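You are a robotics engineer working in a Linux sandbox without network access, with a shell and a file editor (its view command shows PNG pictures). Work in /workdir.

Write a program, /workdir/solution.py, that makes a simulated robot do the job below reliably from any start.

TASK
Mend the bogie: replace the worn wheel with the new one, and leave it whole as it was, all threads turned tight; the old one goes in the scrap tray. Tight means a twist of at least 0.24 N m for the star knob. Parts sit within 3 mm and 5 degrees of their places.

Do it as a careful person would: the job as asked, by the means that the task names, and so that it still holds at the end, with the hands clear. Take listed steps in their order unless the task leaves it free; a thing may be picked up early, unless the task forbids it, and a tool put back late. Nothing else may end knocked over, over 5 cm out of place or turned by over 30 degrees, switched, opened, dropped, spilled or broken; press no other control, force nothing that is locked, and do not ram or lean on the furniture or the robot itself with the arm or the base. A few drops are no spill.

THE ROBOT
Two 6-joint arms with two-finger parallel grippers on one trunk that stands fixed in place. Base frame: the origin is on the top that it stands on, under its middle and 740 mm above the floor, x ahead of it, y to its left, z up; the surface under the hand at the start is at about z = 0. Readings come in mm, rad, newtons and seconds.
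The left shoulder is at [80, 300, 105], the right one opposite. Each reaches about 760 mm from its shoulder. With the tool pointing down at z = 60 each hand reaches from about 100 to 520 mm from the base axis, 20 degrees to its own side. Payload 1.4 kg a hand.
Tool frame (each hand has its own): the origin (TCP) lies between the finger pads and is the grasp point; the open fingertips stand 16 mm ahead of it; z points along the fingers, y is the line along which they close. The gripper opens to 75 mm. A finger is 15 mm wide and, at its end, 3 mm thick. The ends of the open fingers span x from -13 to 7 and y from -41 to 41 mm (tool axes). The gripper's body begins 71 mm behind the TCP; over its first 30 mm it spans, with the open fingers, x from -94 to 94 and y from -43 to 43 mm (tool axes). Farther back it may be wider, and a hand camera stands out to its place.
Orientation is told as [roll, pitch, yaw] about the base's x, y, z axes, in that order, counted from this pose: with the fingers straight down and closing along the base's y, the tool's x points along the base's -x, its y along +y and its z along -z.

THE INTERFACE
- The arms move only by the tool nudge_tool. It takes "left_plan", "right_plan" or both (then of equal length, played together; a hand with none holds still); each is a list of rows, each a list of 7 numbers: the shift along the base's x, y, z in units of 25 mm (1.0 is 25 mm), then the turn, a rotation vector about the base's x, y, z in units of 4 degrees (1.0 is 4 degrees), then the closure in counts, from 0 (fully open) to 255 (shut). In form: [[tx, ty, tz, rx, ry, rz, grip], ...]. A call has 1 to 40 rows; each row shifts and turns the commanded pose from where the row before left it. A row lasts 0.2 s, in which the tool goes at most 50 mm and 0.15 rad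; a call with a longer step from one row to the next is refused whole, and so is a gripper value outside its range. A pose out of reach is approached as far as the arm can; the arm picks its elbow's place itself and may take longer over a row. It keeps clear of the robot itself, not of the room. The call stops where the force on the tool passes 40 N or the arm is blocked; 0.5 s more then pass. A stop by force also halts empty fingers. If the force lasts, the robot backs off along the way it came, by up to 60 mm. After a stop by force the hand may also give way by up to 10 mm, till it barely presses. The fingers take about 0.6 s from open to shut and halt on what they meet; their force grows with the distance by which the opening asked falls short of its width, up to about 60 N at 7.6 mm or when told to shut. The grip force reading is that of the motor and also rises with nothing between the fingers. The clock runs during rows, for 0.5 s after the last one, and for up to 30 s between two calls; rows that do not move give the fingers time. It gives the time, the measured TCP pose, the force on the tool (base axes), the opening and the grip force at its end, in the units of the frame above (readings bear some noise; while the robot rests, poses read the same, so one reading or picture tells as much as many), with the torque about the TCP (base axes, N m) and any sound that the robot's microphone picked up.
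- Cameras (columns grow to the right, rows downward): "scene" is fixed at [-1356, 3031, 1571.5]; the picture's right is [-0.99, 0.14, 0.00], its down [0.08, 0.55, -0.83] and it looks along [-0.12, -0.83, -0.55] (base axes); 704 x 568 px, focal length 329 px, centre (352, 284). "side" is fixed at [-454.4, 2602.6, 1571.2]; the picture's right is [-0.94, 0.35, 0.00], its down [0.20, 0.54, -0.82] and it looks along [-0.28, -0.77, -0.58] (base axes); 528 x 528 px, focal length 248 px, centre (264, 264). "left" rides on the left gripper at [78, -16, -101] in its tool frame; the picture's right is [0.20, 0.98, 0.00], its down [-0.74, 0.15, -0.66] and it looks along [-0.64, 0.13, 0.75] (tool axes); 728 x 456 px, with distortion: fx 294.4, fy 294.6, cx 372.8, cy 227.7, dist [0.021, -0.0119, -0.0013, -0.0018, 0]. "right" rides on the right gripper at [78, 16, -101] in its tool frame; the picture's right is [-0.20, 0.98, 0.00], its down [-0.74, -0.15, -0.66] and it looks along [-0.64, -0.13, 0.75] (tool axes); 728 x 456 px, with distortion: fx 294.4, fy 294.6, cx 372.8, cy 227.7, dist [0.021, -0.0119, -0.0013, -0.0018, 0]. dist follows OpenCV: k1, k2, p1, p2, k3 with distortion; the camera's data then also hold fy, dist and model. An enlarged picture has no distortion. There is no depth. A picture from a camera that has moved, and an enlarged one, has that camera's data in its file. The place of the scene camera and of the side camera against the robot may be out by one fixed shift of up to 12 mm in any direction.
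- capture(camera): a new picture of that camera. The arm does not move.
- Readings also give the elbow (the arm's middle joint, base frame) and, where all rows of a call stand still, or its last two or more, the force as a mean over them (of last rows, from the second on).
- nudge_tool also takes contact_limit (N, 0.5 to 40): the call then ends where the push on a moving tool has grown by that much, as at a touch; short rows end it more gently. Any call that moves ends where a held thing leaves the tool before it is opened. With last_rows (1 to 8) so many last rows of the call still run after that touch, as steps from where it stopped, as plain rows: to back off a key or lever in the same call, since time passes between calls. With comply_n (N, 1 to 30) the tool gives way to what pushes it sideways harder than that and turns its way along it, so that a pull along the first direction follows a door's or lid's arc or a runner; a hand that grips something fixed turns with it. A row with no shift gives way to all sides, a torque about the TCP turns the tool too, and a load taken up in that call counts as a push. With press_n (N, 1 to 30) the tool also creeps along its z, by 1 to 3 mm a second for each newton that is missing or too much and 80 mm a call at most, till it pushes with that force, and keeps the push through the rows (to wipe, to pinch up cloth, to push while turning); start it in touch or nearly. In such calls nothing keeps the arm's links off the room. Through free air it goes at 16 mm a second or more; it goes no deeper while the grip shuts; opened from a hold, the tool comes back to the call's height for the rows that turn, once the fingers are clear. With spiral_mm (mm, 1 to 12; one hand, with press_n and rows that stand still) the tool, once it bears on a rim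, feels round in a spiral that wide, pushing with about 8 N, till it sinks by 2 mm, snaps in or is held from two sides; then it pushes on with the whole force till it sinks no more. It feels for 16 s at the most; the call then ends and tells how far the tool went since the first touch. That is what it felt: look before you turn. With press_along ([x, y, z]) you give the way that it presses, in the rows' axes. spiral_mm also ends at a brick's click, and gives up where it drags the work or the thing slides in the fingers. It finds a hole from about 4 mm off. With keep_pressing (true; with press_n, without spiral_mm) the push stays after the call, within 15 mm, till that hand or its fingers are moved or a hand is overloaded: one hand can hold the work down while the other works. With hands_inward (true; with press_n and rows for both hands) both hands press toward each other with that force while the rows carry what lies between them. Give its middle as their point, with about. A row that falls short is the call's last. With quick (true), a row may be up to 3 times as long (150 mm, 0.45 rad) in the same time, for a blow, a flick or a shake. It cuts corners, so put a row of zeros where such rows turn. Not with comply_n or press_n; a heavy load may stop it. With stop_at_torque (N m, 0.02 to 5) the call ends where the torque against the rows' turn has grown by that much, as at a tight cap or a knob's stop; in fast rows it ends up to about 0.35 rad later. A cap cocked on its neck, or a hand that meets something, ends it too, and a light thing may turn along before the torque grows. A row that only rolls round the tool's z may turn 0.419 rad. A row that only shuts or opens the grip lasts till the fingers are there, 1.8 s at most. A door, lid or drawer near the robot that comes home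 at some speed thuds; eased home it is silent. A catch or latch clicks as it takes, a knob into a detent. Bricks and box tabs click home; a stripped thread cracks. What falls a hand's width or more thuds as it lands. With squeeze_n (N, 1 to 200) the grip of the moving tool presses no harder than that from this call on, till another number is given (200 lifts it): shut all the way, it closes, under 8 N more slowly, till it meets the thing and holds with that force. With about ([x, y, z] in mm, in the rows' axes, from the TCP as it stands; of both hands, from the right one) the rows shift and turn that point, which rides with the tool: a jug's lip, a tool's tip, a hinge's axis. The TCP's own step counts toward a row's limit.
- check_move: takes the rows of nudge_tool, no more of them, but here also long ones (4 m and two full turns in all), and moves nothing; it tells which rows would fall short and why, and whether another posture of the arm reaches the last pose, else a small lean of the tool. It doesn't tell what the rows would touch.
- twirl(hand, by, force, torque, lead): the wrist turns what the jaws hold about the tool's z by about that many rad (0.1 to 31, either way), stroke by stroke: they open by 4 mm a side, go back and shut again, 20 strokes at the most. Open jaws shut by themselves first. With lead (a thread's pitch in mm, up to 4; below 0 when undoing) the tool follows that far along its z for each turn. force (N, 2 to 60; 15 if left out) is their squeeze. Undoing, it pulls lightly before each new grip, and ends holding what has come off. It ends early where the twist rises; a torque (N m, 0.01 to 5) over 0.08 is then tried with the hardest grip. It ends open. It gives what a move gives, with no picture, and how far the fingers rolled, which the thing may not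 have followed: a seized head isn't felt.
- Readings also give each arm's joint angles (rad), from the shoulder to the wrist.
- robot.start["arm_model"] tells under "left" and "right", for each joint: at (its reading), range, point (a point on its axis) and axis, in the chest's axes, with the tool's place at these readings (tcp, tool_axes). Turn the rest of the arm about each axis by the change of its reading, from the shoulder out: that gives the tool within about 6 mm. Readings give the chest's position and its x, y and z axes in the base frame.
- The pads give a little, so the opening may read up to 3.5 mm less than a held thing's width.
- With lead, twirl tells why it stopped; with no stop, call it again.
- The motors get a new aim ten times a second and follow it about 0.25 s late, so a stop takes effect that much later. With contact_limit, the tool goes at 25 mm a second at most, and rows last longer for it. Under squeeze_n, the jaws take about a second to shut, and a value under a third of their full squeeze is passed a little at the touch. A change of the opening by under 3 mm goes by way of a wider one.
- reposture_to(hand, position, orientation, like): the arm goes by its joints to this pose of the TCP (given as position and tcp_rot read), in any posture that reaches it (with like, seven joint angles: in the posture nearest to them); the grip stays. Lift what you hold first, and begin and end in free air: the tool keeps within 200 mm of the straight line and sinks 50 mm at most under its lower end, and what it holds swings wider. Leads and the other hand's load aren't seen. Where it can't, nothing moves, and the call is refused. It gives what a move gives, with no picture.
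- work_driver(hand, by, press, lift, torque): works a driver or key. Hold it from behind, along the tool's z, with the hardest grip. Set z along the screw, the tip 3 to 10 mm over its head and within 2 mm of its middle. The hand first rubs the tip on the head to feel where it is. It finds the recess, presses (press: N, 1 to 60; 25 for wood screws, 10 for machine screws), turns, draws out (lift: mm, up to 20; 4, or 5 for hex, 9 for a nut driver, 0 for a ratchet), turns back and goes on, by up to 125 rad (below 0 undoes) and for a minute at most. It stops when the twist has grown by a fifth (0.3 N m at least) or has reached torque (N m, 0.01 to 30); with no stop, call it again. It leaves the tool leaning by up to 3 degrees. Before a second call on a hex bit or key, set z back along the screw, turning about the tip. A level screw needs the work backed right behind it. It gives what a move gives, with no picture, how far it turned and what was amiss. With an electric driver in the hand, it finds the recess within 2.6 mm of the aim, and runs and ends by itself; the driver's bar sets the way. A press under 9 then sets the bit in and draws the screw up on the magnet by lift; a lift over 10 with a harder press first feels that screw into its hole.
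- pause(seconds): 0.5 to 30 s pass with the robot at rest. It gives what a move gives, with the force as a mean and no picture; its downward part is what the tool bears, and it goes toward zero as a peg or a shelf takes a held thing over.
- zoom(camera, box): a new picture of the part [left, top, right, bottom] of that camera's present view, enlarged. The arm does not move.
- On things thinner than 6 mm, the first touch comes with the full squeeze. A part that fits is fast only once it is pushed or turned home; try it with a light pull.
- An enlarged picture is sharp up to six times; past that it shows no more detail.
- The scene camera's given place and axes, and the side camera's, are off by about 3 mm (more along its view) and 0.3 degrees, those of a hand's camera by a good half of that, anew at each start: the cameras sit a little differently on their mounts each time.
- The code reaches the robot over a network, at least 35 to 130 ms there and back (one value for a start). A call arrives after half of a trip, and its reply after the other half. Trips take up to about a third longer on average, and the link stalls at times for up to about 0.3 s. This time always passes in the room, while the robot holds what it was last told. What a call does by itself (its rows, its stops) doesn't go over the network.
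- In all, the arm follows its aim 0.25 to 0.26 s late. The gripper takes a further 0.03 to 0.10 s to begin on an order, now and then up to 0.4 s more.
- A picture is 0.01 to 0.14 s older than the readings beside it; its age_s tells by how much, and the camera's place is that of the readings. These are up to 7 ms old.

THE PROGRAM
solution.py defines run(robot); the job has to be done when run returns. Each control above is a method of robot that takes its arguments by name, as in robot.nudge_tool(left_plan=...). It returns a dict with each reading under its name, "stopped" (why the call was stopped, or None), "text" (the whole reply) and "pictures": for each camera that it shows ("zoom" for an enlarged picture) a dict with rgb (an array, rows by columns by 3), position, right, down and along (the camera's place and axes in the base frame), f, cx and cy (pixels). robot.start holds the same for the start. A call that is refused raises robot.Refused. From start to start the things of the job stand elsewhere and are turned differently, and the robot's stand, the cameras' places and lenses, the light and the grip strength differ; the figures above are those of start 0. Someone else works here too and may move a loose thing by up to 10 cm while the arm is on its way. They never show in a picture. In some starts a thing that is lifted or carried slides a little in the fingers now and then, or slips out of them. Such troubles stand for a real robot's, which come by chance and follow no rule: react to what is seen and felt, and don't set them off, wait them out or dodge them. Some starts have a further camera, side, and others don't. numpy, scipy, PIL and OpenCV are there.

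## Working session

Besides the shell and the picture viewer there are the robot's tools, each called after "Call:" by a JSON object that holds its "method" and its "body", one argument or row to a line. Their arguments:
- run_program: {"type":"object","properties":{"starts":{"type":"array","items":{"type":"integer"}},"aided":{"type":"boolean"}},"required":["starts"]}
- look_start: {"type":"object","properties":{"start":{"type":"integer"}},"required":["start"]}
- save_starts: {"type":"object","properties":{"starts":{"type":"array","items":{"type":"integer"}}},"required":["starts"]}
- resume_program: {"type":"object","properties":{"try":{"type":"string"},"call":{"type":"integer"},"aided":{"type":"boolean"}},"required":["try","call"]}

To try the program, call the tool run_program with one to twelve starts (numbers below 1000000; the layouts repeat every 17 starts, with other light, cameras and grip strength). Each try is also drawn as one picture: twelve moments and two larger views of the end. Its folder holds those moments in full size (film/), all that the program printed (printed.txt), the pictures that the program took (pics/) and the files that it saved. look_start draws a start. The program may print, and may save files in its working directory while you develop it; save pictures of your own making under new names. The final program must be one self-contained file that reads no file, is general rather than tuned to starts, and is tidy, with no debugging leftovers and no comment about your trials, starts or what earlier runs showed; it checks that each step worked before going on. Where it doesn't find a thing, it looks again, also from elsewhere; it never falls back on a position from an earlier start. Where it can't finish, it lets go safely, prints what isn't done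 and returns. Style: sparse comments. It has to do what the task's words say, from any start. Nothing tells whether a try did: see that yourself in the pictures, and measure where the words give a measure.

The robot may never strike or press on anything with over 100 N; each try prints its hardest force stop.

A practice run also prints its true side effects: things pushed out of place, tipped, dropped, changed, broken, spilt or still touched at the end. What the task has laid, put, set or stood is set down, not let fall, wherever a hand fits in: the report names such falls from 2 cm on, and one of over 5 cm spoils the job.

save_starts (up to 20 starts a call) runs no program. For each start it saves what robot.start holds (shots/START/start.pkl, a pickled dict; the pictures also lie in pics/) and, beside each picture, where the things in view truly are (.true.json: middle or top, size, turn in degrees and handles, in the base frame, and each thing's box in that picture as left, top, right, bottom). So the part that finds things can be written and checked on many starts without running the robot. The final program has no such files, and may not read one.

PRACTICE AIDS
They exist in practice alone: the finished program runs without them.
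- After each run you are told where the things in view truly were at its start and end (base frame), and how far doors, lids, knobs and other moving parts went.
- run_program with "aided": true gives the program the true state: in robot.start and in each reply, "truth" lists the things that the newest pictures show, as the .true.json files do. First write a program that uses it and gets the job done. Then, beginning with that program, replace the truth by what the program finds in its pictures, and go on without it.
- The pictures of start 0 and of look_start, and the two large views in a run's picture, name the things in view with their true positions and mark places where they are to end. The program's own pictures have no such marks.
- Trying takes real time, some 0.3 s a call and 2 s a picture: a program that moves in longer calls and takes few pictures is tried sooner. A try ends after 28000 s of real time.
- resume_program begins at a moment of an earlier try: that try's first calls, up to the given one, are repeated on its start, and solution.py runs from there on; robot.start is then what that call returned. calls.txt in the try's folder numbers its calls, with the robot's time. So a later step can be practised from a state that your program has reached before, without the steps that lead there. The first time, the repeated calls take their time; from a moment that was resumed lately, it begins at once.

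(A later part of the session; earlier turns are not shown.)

```bash
cd /workdir && ls && ls src dev runs && wc -l src/*.py
```

```text
dev
pics
runs
shots
solution.py
src
start0
dev:
C.pkl
common.py
fitfing.py
fitgeo.py
fitgeo2.py
full.py
g.pkl
geo.py
harness.py
keep0.pkl
keep8.pkl
kin.py
mk.sh
montage.py
sh.py
show.py
t1.py
t10.py
t11.py
t12.py
t13.py
t2.py
t3.py
t4.py
t5.py
t6.py
t7.py
t8.py
t9.py
x1.py
x2.py
x3.py
x4.py
x5.py
xlib.py
y0.py
y1.py
y2.py
y3.py
y4.py
y5.py
y6.py
y7.py

runs:
002_start0
003_start0
005_start0
006_start0
007_start0
008_start0
008_start1
008_start2
008_start3
008_start4
008_start5
008_start6
008_start7
009_start10
009_start11
009_start12
009_start13
009_start14
009_start15
009_start8
009_start9
010_start0
011_start0
012_start0
012_start17
012_start34
012_start51
013_start0
014_start0
015_start0
016_start0
017_start0
018_start0

src:
a_base.py
b_vision.py
c_shapes.py
d_arm.py
e_job.py
   82 src/a_base.py
  229 src/b_vision.py
  163 src/c_shapes.py
  212 src/d_arm.py
  496 src/e_job.py
 1182 total
```

```bash
cd /workdir && cat src/a_base.py src/b_vision.py
```

```text
"""Replace the worn wheel of the shuttle bogie."""
import cv2
import numpy as np
from scipy.spatial import ConvexHull
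from scipy.spatial.transform import Rotation

UP = np.array([0.0, 0.0, 1.0])
FINGERS_DOWN = np.diag([-1.0, 1.0, -1.0])


class Failed(Exception):
    """A step that could not be done."""


def rot(vector):
    return Rotation.from_rotvec(vector).as_matrix()


def unrot(matrix):
    return Rotation.from_matrix(matrix).as_rotvec()


def pose(position=(0, 0, 0), axes=None):
    T = np.eye(4)
    T[:3, 3] = position
    if axes is not None:
        T[:3, :3] = axes
    return T


def flat(x, y, z=0.0, yaw=0.0):
    return pose((x, y, z), rot(UP * yaw))


def fingers_down(xy, z, yaw):
    return pose((*xy, z), rot(UP * yaw) @ FINGERS_DOWN)


def inv(T):
    return pose(-T[:3, :3].T @ T[:3, 3], T[:3, :3].T)


def apply(T, points):
    return np.asarray(points, float) @ T[:3, :3].T + T[:3, 3]


def shifted(T, shift, turn=(0, 0, 0)):
    return pose(T[:3, 3] + shift, rot(turn) @ T[:3, :3])


def raised(T, by):
    return shifted(T, UP * by)


def between(A, B):
    """The shift and turn that lead from pose A to pose B."""
    return np.r_[B[:3, 3] - A[:3, 3], unrot(B[:3, :3] @ A[:3, :3].T)]


def yaw_of(T):
    return np.arctan2(-T[0, 1], T[1, 1])


def tilt_of(T):
    return np.arccos(np.clip(T[2, 2], -1, 1))


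def wrap(angle, period=2 * np.pi):
    return (angle + period / 2) % period - period / 2


def norm(v):
    return np.linalg.norm(v, axis=-1)


def unit(v):
    return v / (norm(v)[..., None] + 1e-12)


def doubt(*spreads):
    return np.diag(np.square(np.array(spreads, float)))

# ---------------------------------------------------------------- pictures

MAT, GREY, BLACK, YELLOW, ORANGE, BROWN, RED = range(7)
# Mean and spread of log(r/g), log(b/g) and log brightness, with the mat as the white balance.
COLOURS = np.array([
    [[-0.29, -0.21, -0.15], [0.06, 0.06, 0.45]],
    [[-0.02, -0.09, 0.35], [0.06, 0.08, 0.35]],
    [[-0.02, -0.10, -0.95], [0.08, 0.11, 0.42]],
    [[0.20, -1.45, 0.45], [0.08, 0.38, 0.40]],
    [[0.60, -1.40, 0.50], [0.11, 0.33, 0.40]],
    [[0.27, -0.44, -0.20], [0.06, 0.09, 0.40]],
    [[1.25, -0.20, 0.40], [0.33, 0.12, 0.40]]], np.float32)


class View:
    """A picture without distortion, with its camera's pose and each pixel's colour classes."""

    def __init__(self, picture):
        self.f, self.centre = picture["f"], np.array([picture["cx"], picture["cy"]]) - 0.5
        axes = np.array([picture["right"], picture["down"], picture["along"]]).T
        self.camera = pose(picture["position"], Rotation.from_matrix(axes).as_matrix())
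        rgb = np.ascontiguousarray(picture["rgb"], np.float32)
        if "dist" in picture:
            K = np.array([[self.f, 0, self.centre[0]], [0, self.f, self.centre[1]], [0, 0, 1]])
            lens = K.copy()
            lens[1, 1] = picture["fy"]
            maps = cv2.initUndistortRectifyMap(lens, np.array(picture["dist"], float), None, K,
                                               rgb.shape[1::-1], cv2.CV_32FC1)
            rgb = cv2.remap(rgb, *maps, cv2.INTER_LINEAR, borderMode=cv2.BORDER_REPLICATE)
        self.size, self.anchored = np.array(rgb.shape[1::-1]), False
        self.rgb = cv2.GaussianBlur(rgb, (0, 0), 0.7)
        log = np.log(cv2.GaussianBlur(rgb, (0, 0), 1.0) + 10)
        tone = np.dstack([log[..., 0] - log[..., 1], log[..., 2] - log[..., 1], log.max(2)])
        green = (tone[..., 0] + tone[..., 1] < -0.25) & (tone[..., 0] < -0.06) & (tone[..., 2] > 4.2)
        mat = np.median(tone[green], axis=0) if green.sum() > 3000 else np.float32([-0.2, -0.21, 4.8])
        tone += np.float32([-0.3, -0.22, 0]) - mat
        odds = np.dstack([(1 + (((tone - mean) / spread) ** 2).sum(2) / 8) ** -5.5 / spread.prod()
                          for mean, spread in COLOURS])
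        self.classes = odds / (odds.sum(2, keepdims=True) + 1e-20)

    def project(self, points):
        c = apply(inv(self.camera), points)
        return c[..., :2] / np.maximum(c[..., 2:], 1e-3) * self.f + self.centre

    def rays(self, pixels):
        xy = (np.asarray(pixels, float) - self.centre) / self.f
        return unit(np.concatenate([xy, np.ones_like(xy[..., :1])], -1) @ self.camera[:3, :3].T)

    def at_height(self, pixels, z):
        rays, eye = self.rays(pixels), self.camera[:3, 3]
        return eye + rays * (z - eye[2]) / np.minimum(rays[..., 2:], -1e-3)

    def shows(self, pixels, margin=0):
        return np.all((pixels >= margin) & (pixels <= self.size - 1 - margin), axis=-1)

    def chance(self, pixels, colour):
        uv = np.clip(np.rint(pixels), 0, self.size - 1).astype(int)
        return self.classes[uv[..., 1], uv[..., 0], colour]

    def sample(self, pixels):
        return cv2.remap(self.rgb, pixels.astype(np.float32), None, cv2.INTER_LINEAR,
                         borderMode=cv2.BORDER_REPLICATE)


# ---------------------------------------------------------------- shapes

class Solid:
    """A convex piece. Each row of edges is a point, its tangent and the radius of the rounding."""

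    def __init__(self, colour, corners, edges, slack=0.3):
        self.colour, self.edges, self.slack = colour, np.vstack(edges), slack
        self.corners = np.array(corners, float)
        self.planes = np.unique(ConvexHull(self.corners).equations.round(4), axis=0)

    def hit(self, eye, rays, shrink=0.0):
        """How far each ray goes before it enters, and whether it does so through an end face."""
        speed = rays @ self.planes[:, :3].T + 1e-12
        reach = -(self.planes[:, :3] @ eye + self.planes[:, 3] + shrink) / speed
        entries = np.where(speed < 0, reach, -np.inf)
        enter, leave = entries.max(1), np.where(speed > 0, reach, np.inf).min(1)
        end_face = np.abs(self.planes[entries.argmax(1), 2]) > 0.95
        return np.where((enter < leave) & (enter > 0), enter, np.inf), end_face


def line(a, b, radius=0.0, step=2.0):
    a, b = np.array(a, float), np.array(b, float)
    n = max(1, int(norm(b - a) / step))
    points = a + (np.arange(n)[:, None] + 0.5) / n * (b - a)
    return np.vstack([np.c_[points, np.tile(np.r_[unit(b - a), r], (n, 1))] for r in {radius, -radius}])


def loop(points):
    tangents = unit(np.roll(points, -1, 0) - np.roll(points, 1, 0))
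    return np.c_[points, tangents, np.zeros(len(points))]


def circle(radius, z, n, x=0.0, y=0.0):
    a = np.arange(n) * 2 * np.pi / n
    return np.c_[x + radius * np.cos(a), y + radius * np.sin(a), np.full(n, float(z))]


def box(colour, xs, ys, zs, radius=0.0):
    low, high = np.array([xs, ys, zs], float).T
    picks = np.array(list(np.ndindex(2, 2, 2)), bool)
    inner = np.where(picks, high - radius, low + radius)
    edges = [line(inner[i], inner[i | bit], radius) for i in range(8) for bit in (1, 2, 4) if not i & bit]
    return Solid(colour, np.where(picks, high, low), edges, 0.3 + 0.45 * radius)


def disc(colour, radius, z0, z1, x=0.0, y=0.0):
    n = int(16 + 2.5 * radius)
    edges = [loop(circle(radius, z1, n, x, y))]
    if abs(z1 - z0) > 0.7:
        edges += [loop(circle(radius, z0, n, x, y)), line((x, y, z0), (x, y, z1), radius, 1.5)]
    return Solid(colour, np.vstack([circle(radius, z, 24, x, y) for z in (z0, z1)]), edges)


class Body:
    """Solids that move together."""

    def __init__(self, solids, place):
        self.solids, self.pose, self.spread = solids, place, None

    @property
    def xy(self):
        return self.pose[:2, 3]

    def corners(self):
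        return apply(self.pose, np.vstack([s.corners for s in self.solids]))


# ---------------------------------------------------------------- matching shapes to pictures

def cast(bodies, eye, rays, shrunk=False):
    """For each ray: distance, colour, end face or not, and index of the first body met."""
    n = len(rays)
    depth, colour, face, owner = np.full(n, np.inf), np.full(n, MAT), np.zeros(n, bool), np.full(n, -1)
    for index, body in enumerate(bodies):
        origin, local = apply(inv(body.pose), eye), rays @ body.pose[:3, :3]
        for solid in body.solids:
            d, end_face = solid.hit(origin, local, solid.slack if shrunk else 0.0)
            near = d < depth
            depth[near], colour[near], face[near], owner[near] = d[near], solid.colour, end_face[near], index
    return depth, colour, face, owner


def outline(view, body, others):
    """The body's visible edge points, their normals across the line of sight, and the colours either side."""
    eye, bodies = view.camera[:3, 3], [body] + list(others)
    edges = np.vstack([s.edges for s in body.solids])
    slack = np.concatenate([np.full(len(s.edges), s.slack) for s in body.solids])
    own = np.concatenate([np.full(len(s.edges), s.colour) for s in body.solids])
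    points = apply(body.pose, edges[:, :3])
    across = unit(np.cross(edges[:, 3:6] @ body.pose[:3, :3].T, points - eye))
    points = points + across * edges[:, 6:]
    keep = view.shows(view.project(points), 4)
    keep[keep] = cast(bodies, eye, unit(points[keep] - eye), True)[0] > norm(points[keep] - eye) - 0.3
    points, across, own = points[keep], across[keep], own[keep]
    step = across * (slack[keep, None] + 0.4)
    a, b = (cast(bodies, eye, unit(points + s * step - eye)) for s in (-1, 1))
    distance = norm(points - eye)
    keep = (a[1] != b[1]) | ((a[2] != b[2]) & (edges[keep, 6] == 0) & (a[3] == b[3]))
    keep &= ((a[3] == 0) & (a[1] == own)) | ((b[3] == 0) & (b[1] == own))
    for side in (a, b):
        keep &= ((side[3] == 0) & (side[1] == own)) | (side[0] > distance - 3)
    return points[keep], across[keep], a[1][keep], b[1][keep]


def match(view, points, across, before, after, reach):
    """Seeks each edge within reach pixels along its normal: pixels found, normals and weights."""
    pixels = view.project(points)
    along = unit(view.project(points + 0.1 * np.cross(across, unit(points - view.camera[:3, 3]))) - pixels)
    normals = along[:, ::-1] * (1, -1)
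    normals *= np.sign(((view.project(points + 0.1 * across) - pixels) * normals).sum(1))[:, None]
    step, side = max(0.5, reach / 20), 6
    half = int(round(reach / step))
    offsets = np.arange(-half - side, half + side + 1) * step
    track = pixels[:, None] + offsets[:, None] * normals[:, None]
    rgb = sum(view.sample(track + s * along[:, None]) for s in (-1.5, 0, 1.5)) / 3
    slope = np.gradient(rgb, axis=1) / min(step, 1.0)
    strength = norm(slope)
    pa, pb = view.chance(track, before[:, None]), view.chance(track, after[:, None])
    pa, pb = (np.where((c == MAT)[:, None], 0.6 * p + 0.4 * (1 - q), p)
              for c, p, q in ((before, pa, pb), (after, pb, pa)))
    inner = np.arange(side, side + 2 * half + 1)
    agree = (np.mean([pa[:, inner - k] for k in range(2, side + 1)], 0)
             * np.mean([pb[:, inner + k] for k in range(2, side + 1)], 0))
    score = np.sqrt(strength[:, inner]) * agree * np.exp(-0.5 * (offsets[inner] / reach) ** 2)
    rows = np.arange(len(points))
    best = score.argmax(1)
    weights = np.clip(agree[rows, best] * 3, 0, 1) * (agree[rows, best] > 0.08)
    weights *= (before != after) | (reach < 4)
    best = best + side
    best += np.array([strength[rows, best + k] for k in range(-2, 3)]).argmax(0) - 2
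    left, mid, right = (strength[rows, best + k] for k in (-1, 0, 1))
    fine = np.clip(0.5 * (right - left) / np.maximum(2 * mid - left - right, 1e-3), -1, 1)
    weights *= np.clip((mid - 3) / 10, 0, 1)
    return pixels + (offsets[best] + fine * step)[:, None] * normals, normals, weights


def track(view, body, others, spread, reaches=(16, 8, 4, 2.5)):
    """Moves the body onto its edges in the picture and gives the share of them that fit.

    spread is the covariance of its pose along and about its own axes, in mm and rad."""
    prior, share, body.spread = body.pose, 0.0, spread
    stiffness = np.linalg.inv(spread)
    for reach in reaches:
        points, across, before, after = outline(view, body, others)
        if len(points) < 12:
            return 0.0
        found, normals, weights = match(view, points, across, before, after, reach)
        local = apply(inv(body.pose), points)
        for scale in np.geomspace(reach, max(0.5, reach / 6), 6):
            pixels = view.project(apply(body.pose, local))
            miss = ((found - pixels) * normals).sum(1)
            slope = np.array([((view.project(apply(body.pose, local + 0.01 * e)) - pixels) * normals).sum(1)
                              for e in np.eye(3)]).T / 0.01
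            J = np.c_[slope, np.cross(local, slope)]
            w = weights / (1 + (miss / scale) ** 2) ** 2 / (1 + 1.5 * scale) ** 2
            off = between(np.eye(4), inv(prior) @ body.pose)
            body.spread = np.linalg.inv(J.T @ (J * w[:, None]) + stiffness)
            move = body.spread @ (J.T @ (w * miss) - stiffness @ off)
            body.pose = body.pose @ pose(move[:3], rot(move[3:]))
        plain = before != after
        share = np.mean(((np.abs(miss) < max(1.2, reach / 3)) & (weights > 0.1))[plain]) if plain.any() else 0.0
        body.debug = (local, found, normals, weights, miss, before, after)
    return share
```

```bash
cd /workdir && cat src/c_shapes.py src/d_arm.py
```

```text
# ---------------------------------------------------------------- the things of the job
# Each has its origin under its middle. The bogie's x runs through the studs, its y toward the back wall.

STUD_X, STUD_TOP = 48.0, 76.5
WHEEL_SEAT, GUARD_SEAT, KNOB_SEAT = 25.0, 52.0, 62.0


def frame_shape():
    solids = [box(GREY, (-95.7, 95.7), (-22, 50), (0, 18), 1.5), box(GREY, (-96, 96), (44, 50), (10, 45.8), 1.5),
              box(YELLOW, (-60, 60), (-22.2, -21), (2.5, 15))]
    for s in (-1, 1):
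        solids += [box(BLACK, sorted((s * 83.5, s * 125.2)), (4.6, 25.9), (18, 26.4), 1.5),
                   box(BLACK, sorted((s * 115, s * 125.2)), (4.6, 25.9), (0, 20), 1.5),
                   disc(GREY, 8.8, 26.8, 27.4, s * 104.4, 15.2),
                   disc(GREY, 6, 18, GUARD_SEAT, s * STUD_X), disc(GREY, 3.8, 50, STUD_TOP, s * STUD_X)]
    return solids


def wheel_shape(colour):
    return [disc(colour, 26, 2.3, 23.7), disc(GREY, 16.7, 0, 26), disc(BLACK, 14.2, 25.4, 26.05),
            disc(GREY, 9.5, 25.5, 26.1)]


def guard_shape():
    return [box(YELLOW, (-70, 70), (-13, 13), (0, 10)), box(YELLOW, (-15.9, 15.9), (-6.9, 6.9), (6, 26), 1.5)]


def knob_shape():
    radius = 15.58 - 1.25 * np.cos(np.arange(72) * np.pi / 6)
    low, high = circle(radius, 5.6, 72), circle(radius, 17, 72)
    return [Solid(BLACK, np.vstack([low, high]), [loop(low), loop(high)], 1.0)]


def tray_shape():
    whole, walls = (-65, 65), ((-65, -61.5), (61.5, 65))
    return ([box(RED, whole, whole, (0, 4), 1.5)] + [box(RED, wall, (-62, 62), (0, 35), 1.5) for wall in walls]
            + [box(RED, (-62, 62), wall, (0, 35), 1.5) for wall in walls])


def robot_shape():
    """The trunk's post and the feet of both arms."""
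    return [disc(GREY, 55, 0, 250), disc(BLACK, 50, 0, 150, 60, 300), disc(BLACK, 50, 0, 150, 60, -300)]


def hand_shape(width):
    """The fingers at this opening, and the gripper's body, in the tool frame."""
    sections = [(15.7, 5.8, -6.1, 2.8), (-12.0, 6.35, -27.7, 7.4), (-50.0, 6.8, -60.0, 22.8), (-75.0, 8.0, -90.0, 36.0)]
    solids = [Solid(BLACK, box(BLACK, (-94, 12), (-70, 70), (-150, -58)).corners, [np.zeros((0, 7))])]
    for s in (-1, 1):
        rings = [np.array([(front, 0, z), (front, s * thick, z), (back, s * 2.8, z), (back, 0, z)])
                 + (0, s * width / 2, 0) for z, front, back, thick in sections]
        for a, b, sides in zip(rings, rings[1:], ((0, 1, 3), (0, 1), ())):
            edges = [np.zeros((0, 7))] + [line(a[i], b[i], 0, 1.0) for i in sides]
            if a is rings[0]:
                edges += [line(a[i], a[i - 1], 0, 0.5) for i in (0, 1)]
            solids.append(Solid(BLACK, np.vstack([a, b]), edges))
    return solids


def likeness(view, body, others):
    """The share of the body that is in sight, and how well it and its surroundings have the right colours."""
    corners = view.project(body.corners())
    low, high = corners.min(0), corners.max(0)
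    if np.any(high - low > 5 * view.size):
        return 0.0, 0.0, 0.0
    ticks = np.linspace(-0.1, 1.1, 36)
    pixels = low + (high - low) * np.dstack(np.meshgrid(ticks, ticks)).reshape(-1, 2)
    eye, rays = view.camera[:3, 3], view.rays(pixels)
    whole = cast([body], eye, rays)[3] == 0
    _, colour, _, owner = cast([body] + list(others), eye, rays)
    chance = view.chance(pixels, colour)
    own, around = view.shows(pixels) & (owner == 0), view.shows(pixels) & (owner != 0)
    if not own.any():
        return 0.0, 0.0, 0.0
    return own.sum() / whole.sum(), chance[own].mean(), chance[around].mean() if around.any() else 1.0


def patches(view, colour, hidden_by=()):
    """The pixels of each patch of a colour that no known body accounts for, largest first."""
    mask = (view.classes[..., colour] > 0.5).astype(np.uint8)
    for body in hidden_by:
        for solid in body.solids:
            corners = apply(body.pose, solid.corners)
            if apply(inv(view.camera), corners)[:, 2].min() > 1:
                hull = cv2.convexHull(np.clip(view.project(corners), -2e4, 2e4).astype(np.int32))
                cv2.fillConvexPoly(mask, hull, 0)
                cv2.polylines(mask, [hull], True, 0, 5)
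    mask = cv2.morphologyEx(mask, cv2.MORPH_OPEN, np.ones((3, 3), np.uint8))
    count, labels, stats, _ = cv2.connectedComponentsWithStats(mask)
    order = sorted(range(1, count), key=lambda i: -stats[i, cv2.CC_STAT_AREA])
    return [np.argwhere(labels == i)[:, ::-1] for i in order[:14] if stats[i, cv2.CC_STAT_AREA] > 40]


def footprints(view, colour, height, lengths, hidden_by):
    """Middle and direction of each patch that, taken to lie at this height, has a length in the given range."""
    for pixels in patches(view, colour, hidden_by):
        points = view.at_height(pixels, height)[:, :2].astype(np.float32)
        middle, sides, angle = cv2.minAreaRect(points)
        if lengths[0] < max(sides) < lengths[1] and norm(middle - view.camera[:2, 3]) < 850:
            yield middle, np.radians(angle) + (np.pi / 2 if sides[1] > sides[0] else 0)


def best_fit(view, guesses, others, spread, reaches):
    """The guess that fits the picture best once it is tracked, and its score."""
    best, best_score = None, 0.0
    for body in guesses:
        if likeness(view, body, others)[2] < 0.25:
            continue
        share = track(view, body, others, spread, reaches)
        seen, colours, mat = likeness(view, body, others)
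        score = share * colours * min(1.0, seen / 0.8) * min(1.0, mat / 0.5)
        if score > best_score:
            best, best_score = body, score
    return best, best_score


def placed(solids, T):
    """The same solids, moved."""
    return [Solid(s.colour, apply(T, s.corners),
                  [np.c_[apply(T, s.edges[:, :3]), s.edges[:, 3:6] @ T[:3, :3].T, s.edges[:, 6]]], s.slack)
            for s in solids]


def bogie_shape(worn_side):
    solids = frame_shape() + placed(guard_shape(), flat(0, 0, GUARD_SEAT))
    for s in (-1, 1):
        solids += placed(wheel_shape(BROWN if s == worn_side else ORANGE)[:2], flat(s * STUD_X, 0, WHEEL_SEAT))
        solids += placed(knob_shape(), flat(s * STUD_X, 0, KNOB_SEAT))
    return solids


def find_bogie(view, hand):
    """The whole bogie in a picture: its body, its score and the side of the worn wheel."""
    shape, spread = bogie_shape(0), doubt(40, 40, 30, 0.07, 0.07, 0.3)
    guesses = [Body(shape, flat(*middle, 0, yaw + flip))
               for middle, yaw in footprints(view, YELLOW, 62, (60, 230), [hand]) for flip in (0, np.pi)]
    body, _ = best_fit(view, guesses, [hand], spread, (30, 20, 12, 6))
    if body is None:
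        return None, 0.0, 0
    side = max((-1, 1), key=lambda s: likeness(view, Body(bogie_shape(s), body.pose), [hand])[1])
    return *best_fit(view, [Body(bogie_shape(side), body.pose)], [hand], spread, (12, 6, 4, 2.5)), side



def joined(bodies, origin):
    return Body([s for body in bodies for s in placed(body.solids, inv(origin) @ body.pose)], origin)


def hand_points(width):
    """Points all over the fingers, the gripper's body and the camera."""
    fingers = [np.linspace(s.corners[:4], s.corners[4:], 6).reshape(-1, 3) for s in hand_shape(width)[1:]]
    body = [(x, y, -71) for x in np.linspace(-94, 94, 9) for y in (-43, -15, 15, 43)]
    return np.vstack(fingers + [body, [(110, y, -100) for y in (-35, 0, 35)]])


def clearance(points, bodies):
    """How near the points come to the bodies."""
    gaps = [np.inf]
    for body in bodies:
        local = apply(inv(body.pose), points)
        gaps += [(local @ s.planes[:, :3].T + s.planes[:, 3]).max(1).min() for s in body.solids]
    return min(gaps)


# ---------------------------------------------------------------- the arms

JOINTS = [0, 1, 3, 4, 5, 6]
# How far friction lets each joint trail its aim, in rad.
LAG = np.array([7, 13, 15, 15, 13, 15]) / 1000
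CAMERA_MOUNTS = {"left": pose((77.7, -16.0, -100.4), rot((-0.5996, -0.4882, 1.3041))),
                 "right": pose((77.7, 16.0, -100.4), rot((-0.5151, -0.6325, 1.6901)))}
WIDE_OPEN = 75.0
PADS = np.array([0.0, 0.0, 10.0])


class Arm:
    """One arm. It takes and gives true poses: its readings, corrected by what its camera has seen."""

    def __init__(self, robot, side):
        self.robot, self.side = robot, side
        model = {key: np.array(value) for key, value in robot.start["arm_model"][side].items()}
        chest = pose(robot.start["chest position"], np.array(robot.start["chest axes"]).T)
        self.rest, self.limits = model["at"][JOINTS], model["range"][JOINTS].T + [[0.04], [-0.04]]
        self.limits[0, 2] = 0.55
        self.points = apply(chest, model["point"][JOINTS])
        self.axes = unit(model["axis"][JOINTS] @ chest[:3, :3].T)
        self.home = chest @ pose(model["tcp"], rot(unrot(model["tool_axes"].T)))
        self.mount, self.opening = CAMERA_MOUNTS[side], WIDE_OPEN
        self.calibrated, self.held, self.hold = False, None, np.eye(4)
        # A Kalman filter's state: the joints' offsets, their backlash, and the shift of the shoulder.
        self.flaws = np.zeros(15)
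        self.doubt = doubt(0.05, 0.02, 0.02, 0.05, 0.03, 0.05, *[0.003] * 6, 20, 20, 8)
        self.residue, self.heading = np.zeros(6), np.zeros(6)
        self.note(robot.start)
        self.aim = self.q.copy()

    def forward(self, q):
        """The tool's pose at these joint angles, and its Jacobian."""
        T, axes, points = np.eye(4), np.zeros((6, 3)), np.zeros((6, 3))
        for i, R in enumerate(rot(self.axes * (q - self.rest)[:, None])):
            axes[i], points[i] = T[:3, :3] @ self.axes[i], apply(T, self.points[i])
            T = T @ pose(self.points[i] - R @ self.points[i], R)
        T = T @ self.home
        return T, np.vstack([np.cross(axes, T[:3, 3] - points).T, axes.T])

    def truly(self, q):
        T, J = self.forward(q + self.flaws[:6] + self.flaws[6:12] * self.heading)
        return shifted(T, self.flaws[12:] + self.residue[:3], self.residue[3:]), J

    @property
    def tool(self):
        return self.truly(self.q)[0]

    def uncertainty(self):
        """How the flaws move the tool, and the covariance of its pose."""
        J = self.truly(self.q)[1]
        H = np.hstack([J, J * self.heading, np.eye(6, 3)])
        return H, H @ self.doubt @ H.T + doubt(0.9, 0.9, 0.9, 0.005, 0.005, 0.005)

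    def correct(self, tool, covariance):
        """Learns from the pose at which a picture shows the tool to be."""
        self.residue = np.zeros(6)
        H, expected = self.uncertainty()
        gain = self.doubt @ H.T @ np.linalg.inv(expected)
        self.flaws = self.flaws + gain @ between(self.tool, tool)
        self.doubt = self.doubt - gain @ (expected - covariance) @ gain.T + doubt(*[3e-4] * 6, *[0] * 6, *[0.1] * 3)
        self.residue = between(self.tool, tool)

    def solve(self, target, q, model=None):
        """Joint angles for a pose, and how far they fall short of it."""
        weights = np.array([1, 1, 1, 200, 200, 200])
        for _ in range(20):
            T, J = (model or self.truly)(q)
            miss, J = between(T, target) * weights, J * weights[:, None]
            if norm(miss) < 0.05:
                break
            step = np.linalg.solve(J.T @ J + 25 * np.eye(6), J.T @ miss)
            q = q + step * min(1, 0.5 / np.abs(step).max())
            q = q if model else np.clip(q, *self.limits)
        return q, norm(miss)

    @property
    def base(self):
        """The pose of the robot's base frame."""
        R = rot(self.axes[0] * self.flaws[0])
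        return pose(self.flaws[12:] + self.points[0] - R @ self.points[0], R)

    @property
    def shoulder(self):
        return apply(self.base, self.points[0])[:2]

    def bearing(self, point):
        x, y = np.asarray(point)[:2] - self.shoulder
        return np.arctan2(y, x)

    def leaned(self, target, angle):
        """The pose with the fingers tipped away from the shoulder, about their pads."""
        bearing = self.bearing(target[:3, 3])
        R = rot(angle * np.array([np.sin(bearing), -np.cos(bearing), 0])) @ target[:3, :3]
        return pose(apply(target, PADS) - R @ PADS, R)

    def posture(self, target, lean=0.0):
        """Joint angles that reach a pose, leaning no more than the reach demands, or None."""
        bearing = self.bearing(target[:3, 3])
        seed = self.rest.copy()
        seed[[0, 5]] = self.axes[0, 2] * bearing, np.clip(wrap(yaw_of(target) - bearing), -1.9, 1.9)
        best, low, high = None, 0.0, lean
        for attempt in range(9):
            angle = (low, high)[attempt] if attempt < 2 else (low + high) / 2
            q, miss = self.solve(self.leaned(target, angle), seed)
            if miss < 0.3:
                best, high, seed = q, angle, q
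            else:
                low = angle
            if high - low < 0.004:
                break
        return best

    def note(self, reply):
        def read(name):
            return np.array(reply[f"{self.side}_{name}"], float)

        reading = pose(read("position"), Rotation.from_euler("xyz", read("tcp_rot")).as_matrix() @ FINGERS_DOWN)
        self.q = self.solve(reading, read("joint angles")[JOINTS], self.forward)[0]
        self.width, self.force, self.torque = float(read("width")), read("ft_force"), read("ft_torque")

    def send(self, aims, **options):
        """Plays joint aims as rows. Tells whether all of them ran."""
        rows, last = [], self.forward(self.aim)[0]
        closure = round(255 * (1 - self.opening / WIDE_OPEN))
        for q in aims:
            T = self.forward(q)[0]
            step, last = between(last, T), T
            parts = int(max(norm(step[:3]) / 48, norm(step[3:]) / (0.44 if options.get("quick") else 0.145))) + 1
            rows += [(np.r_[step[:3] / 25, np.degrees(step[3:]) / 4] / parts).round(5).tolist() + [closure]] * parts
        self.aim = aims[-1].copy()
        for first in range(0, len(rows), 40):
            reply = self.robot.nudge_tool(**{f"{self.side}_plan": rows[first:first + 40]}, **options)
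            self.note(reply)
            if reply["stopped"] or "out of reach" in reply["text"] or "would meet" in reply["text"]:
                self.aim = self.q.copy()
                return False
        return True

    def follow(self, path, opening=None, touching=False, **options):
        """Sets the fingers, then goes through joint angles, each aim ahead by what friction and backlash take."""
        aims, lead, heading, last = [], np.zeros(6), self.heading, self.q
        if opening is not None:
            aims, self.opening = [self.aim], opening
        for q in path:
            lead = np.clip(lead + (q - last) / 0.002, -1, 1)
            heading, last = np.where(np.abs(lead) > 0.9, lead, heading), q
            goal = q + self.flaws[6:12] * (self.heading - heading)
            aims.append(goal + lead * LAG)
        before = self.q
        done = self.send(aims, **options)
        self.heading = heading
        if self.held:
            self.held.pose = self.tool @ self.hold
        if done and path and not touching:
            self.aim += 0.3 * (np.abs(self.q - before) > 0.004) * (self.q - goal)
            self.aim = np.clip(self.aim, self.q - 3 * LAG, self.q + 3 * LAG)
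        return done

    def route(self, targets, stride=35.0, swing=0.13):
        """Joint angles along straight ways through poses, in steps of stride mm or swing rad, easing in."""
        path = [self.q]
        for target in targets:
            start, goal = path[-1], self.posture(target, lean=0.4)
            if goal is None:
                raise Failed("a place is out of the arm's reach")
            here, there = (self.truly(q)[0][:3, 3] for q in (start, goal))
            count = int(max(norm(there - here) / stride, np.abs(goal - start).max() / swing)) + 1
            for share in np.arange(1, count) / count:
                q = start + share * (goal - start)
                straight, miss = self.solve(pose(here + share * (there - here), self.truly(q)[0][:3, :3]), q)
                path.append(straight if miss < 10 else q)
            path.append(goal)
        return path[1:-1] + [0.25 * path[-2] + 0.75 * path[-1], path[-1]]

    def move(self, *targets, stride=35.0, **options):
        return self.follow(self.route(targets, stride, 0.36 if options.get("quick") else 0.13), **options)

    def trim(self, target, point):
        """Brings a point of the tool over its place at the target with the wrist alone, which sticks least."""
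        tool, J = self.truly(self.q)
        J = J[:, 3:]
        J[:3] += np.cross(J[3:].T, tool[:3, :3] @ point).T
        miss = np.r_[(apply(target, point) - apply(tool, point))[:2], between(tool, target)[5]]
        self.follow([self.q + np.r_[0, 0, 0, np.linalg.solve(J[[0, 1, 5]], miss)]])

    def settle(self, target, sideways=1.5, height=4.0, point=PADS):
        """Works off what friction has left of the way. Tells whether the point is within the tolerances."""
        target = self.truly(self.route([target])[-1])[0] if self.posture(target) is None else target
        for _ in range(8):
            miss, turn = apply(target, point) - apply(self.tool, point), between(self.tool, target)[3:]
            if abs(miss[2]) > height or norm(miss[:2]) > 4 or norm(turn[:2]) > 0.035:
                self.move(target)
            elif norm(miss[:2]) > sideways or abs(turn[2]) > sideways / 60:
                self.trim(target, point)
            else:
                return True
        return False

    def picture(self, box=None):
        if box is None:
            view = View(self.robot.capture(camera=self.side)["pictures"][self.side])
        else:
            view = View(self.robot.zoom(camera=self.side, box=box)["pictures"]["zoom"])
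        view.camera = self.tool @ self.mount
        return view

    def hand(self):
        return Body(hand_shape(self.width), self.tool)
```

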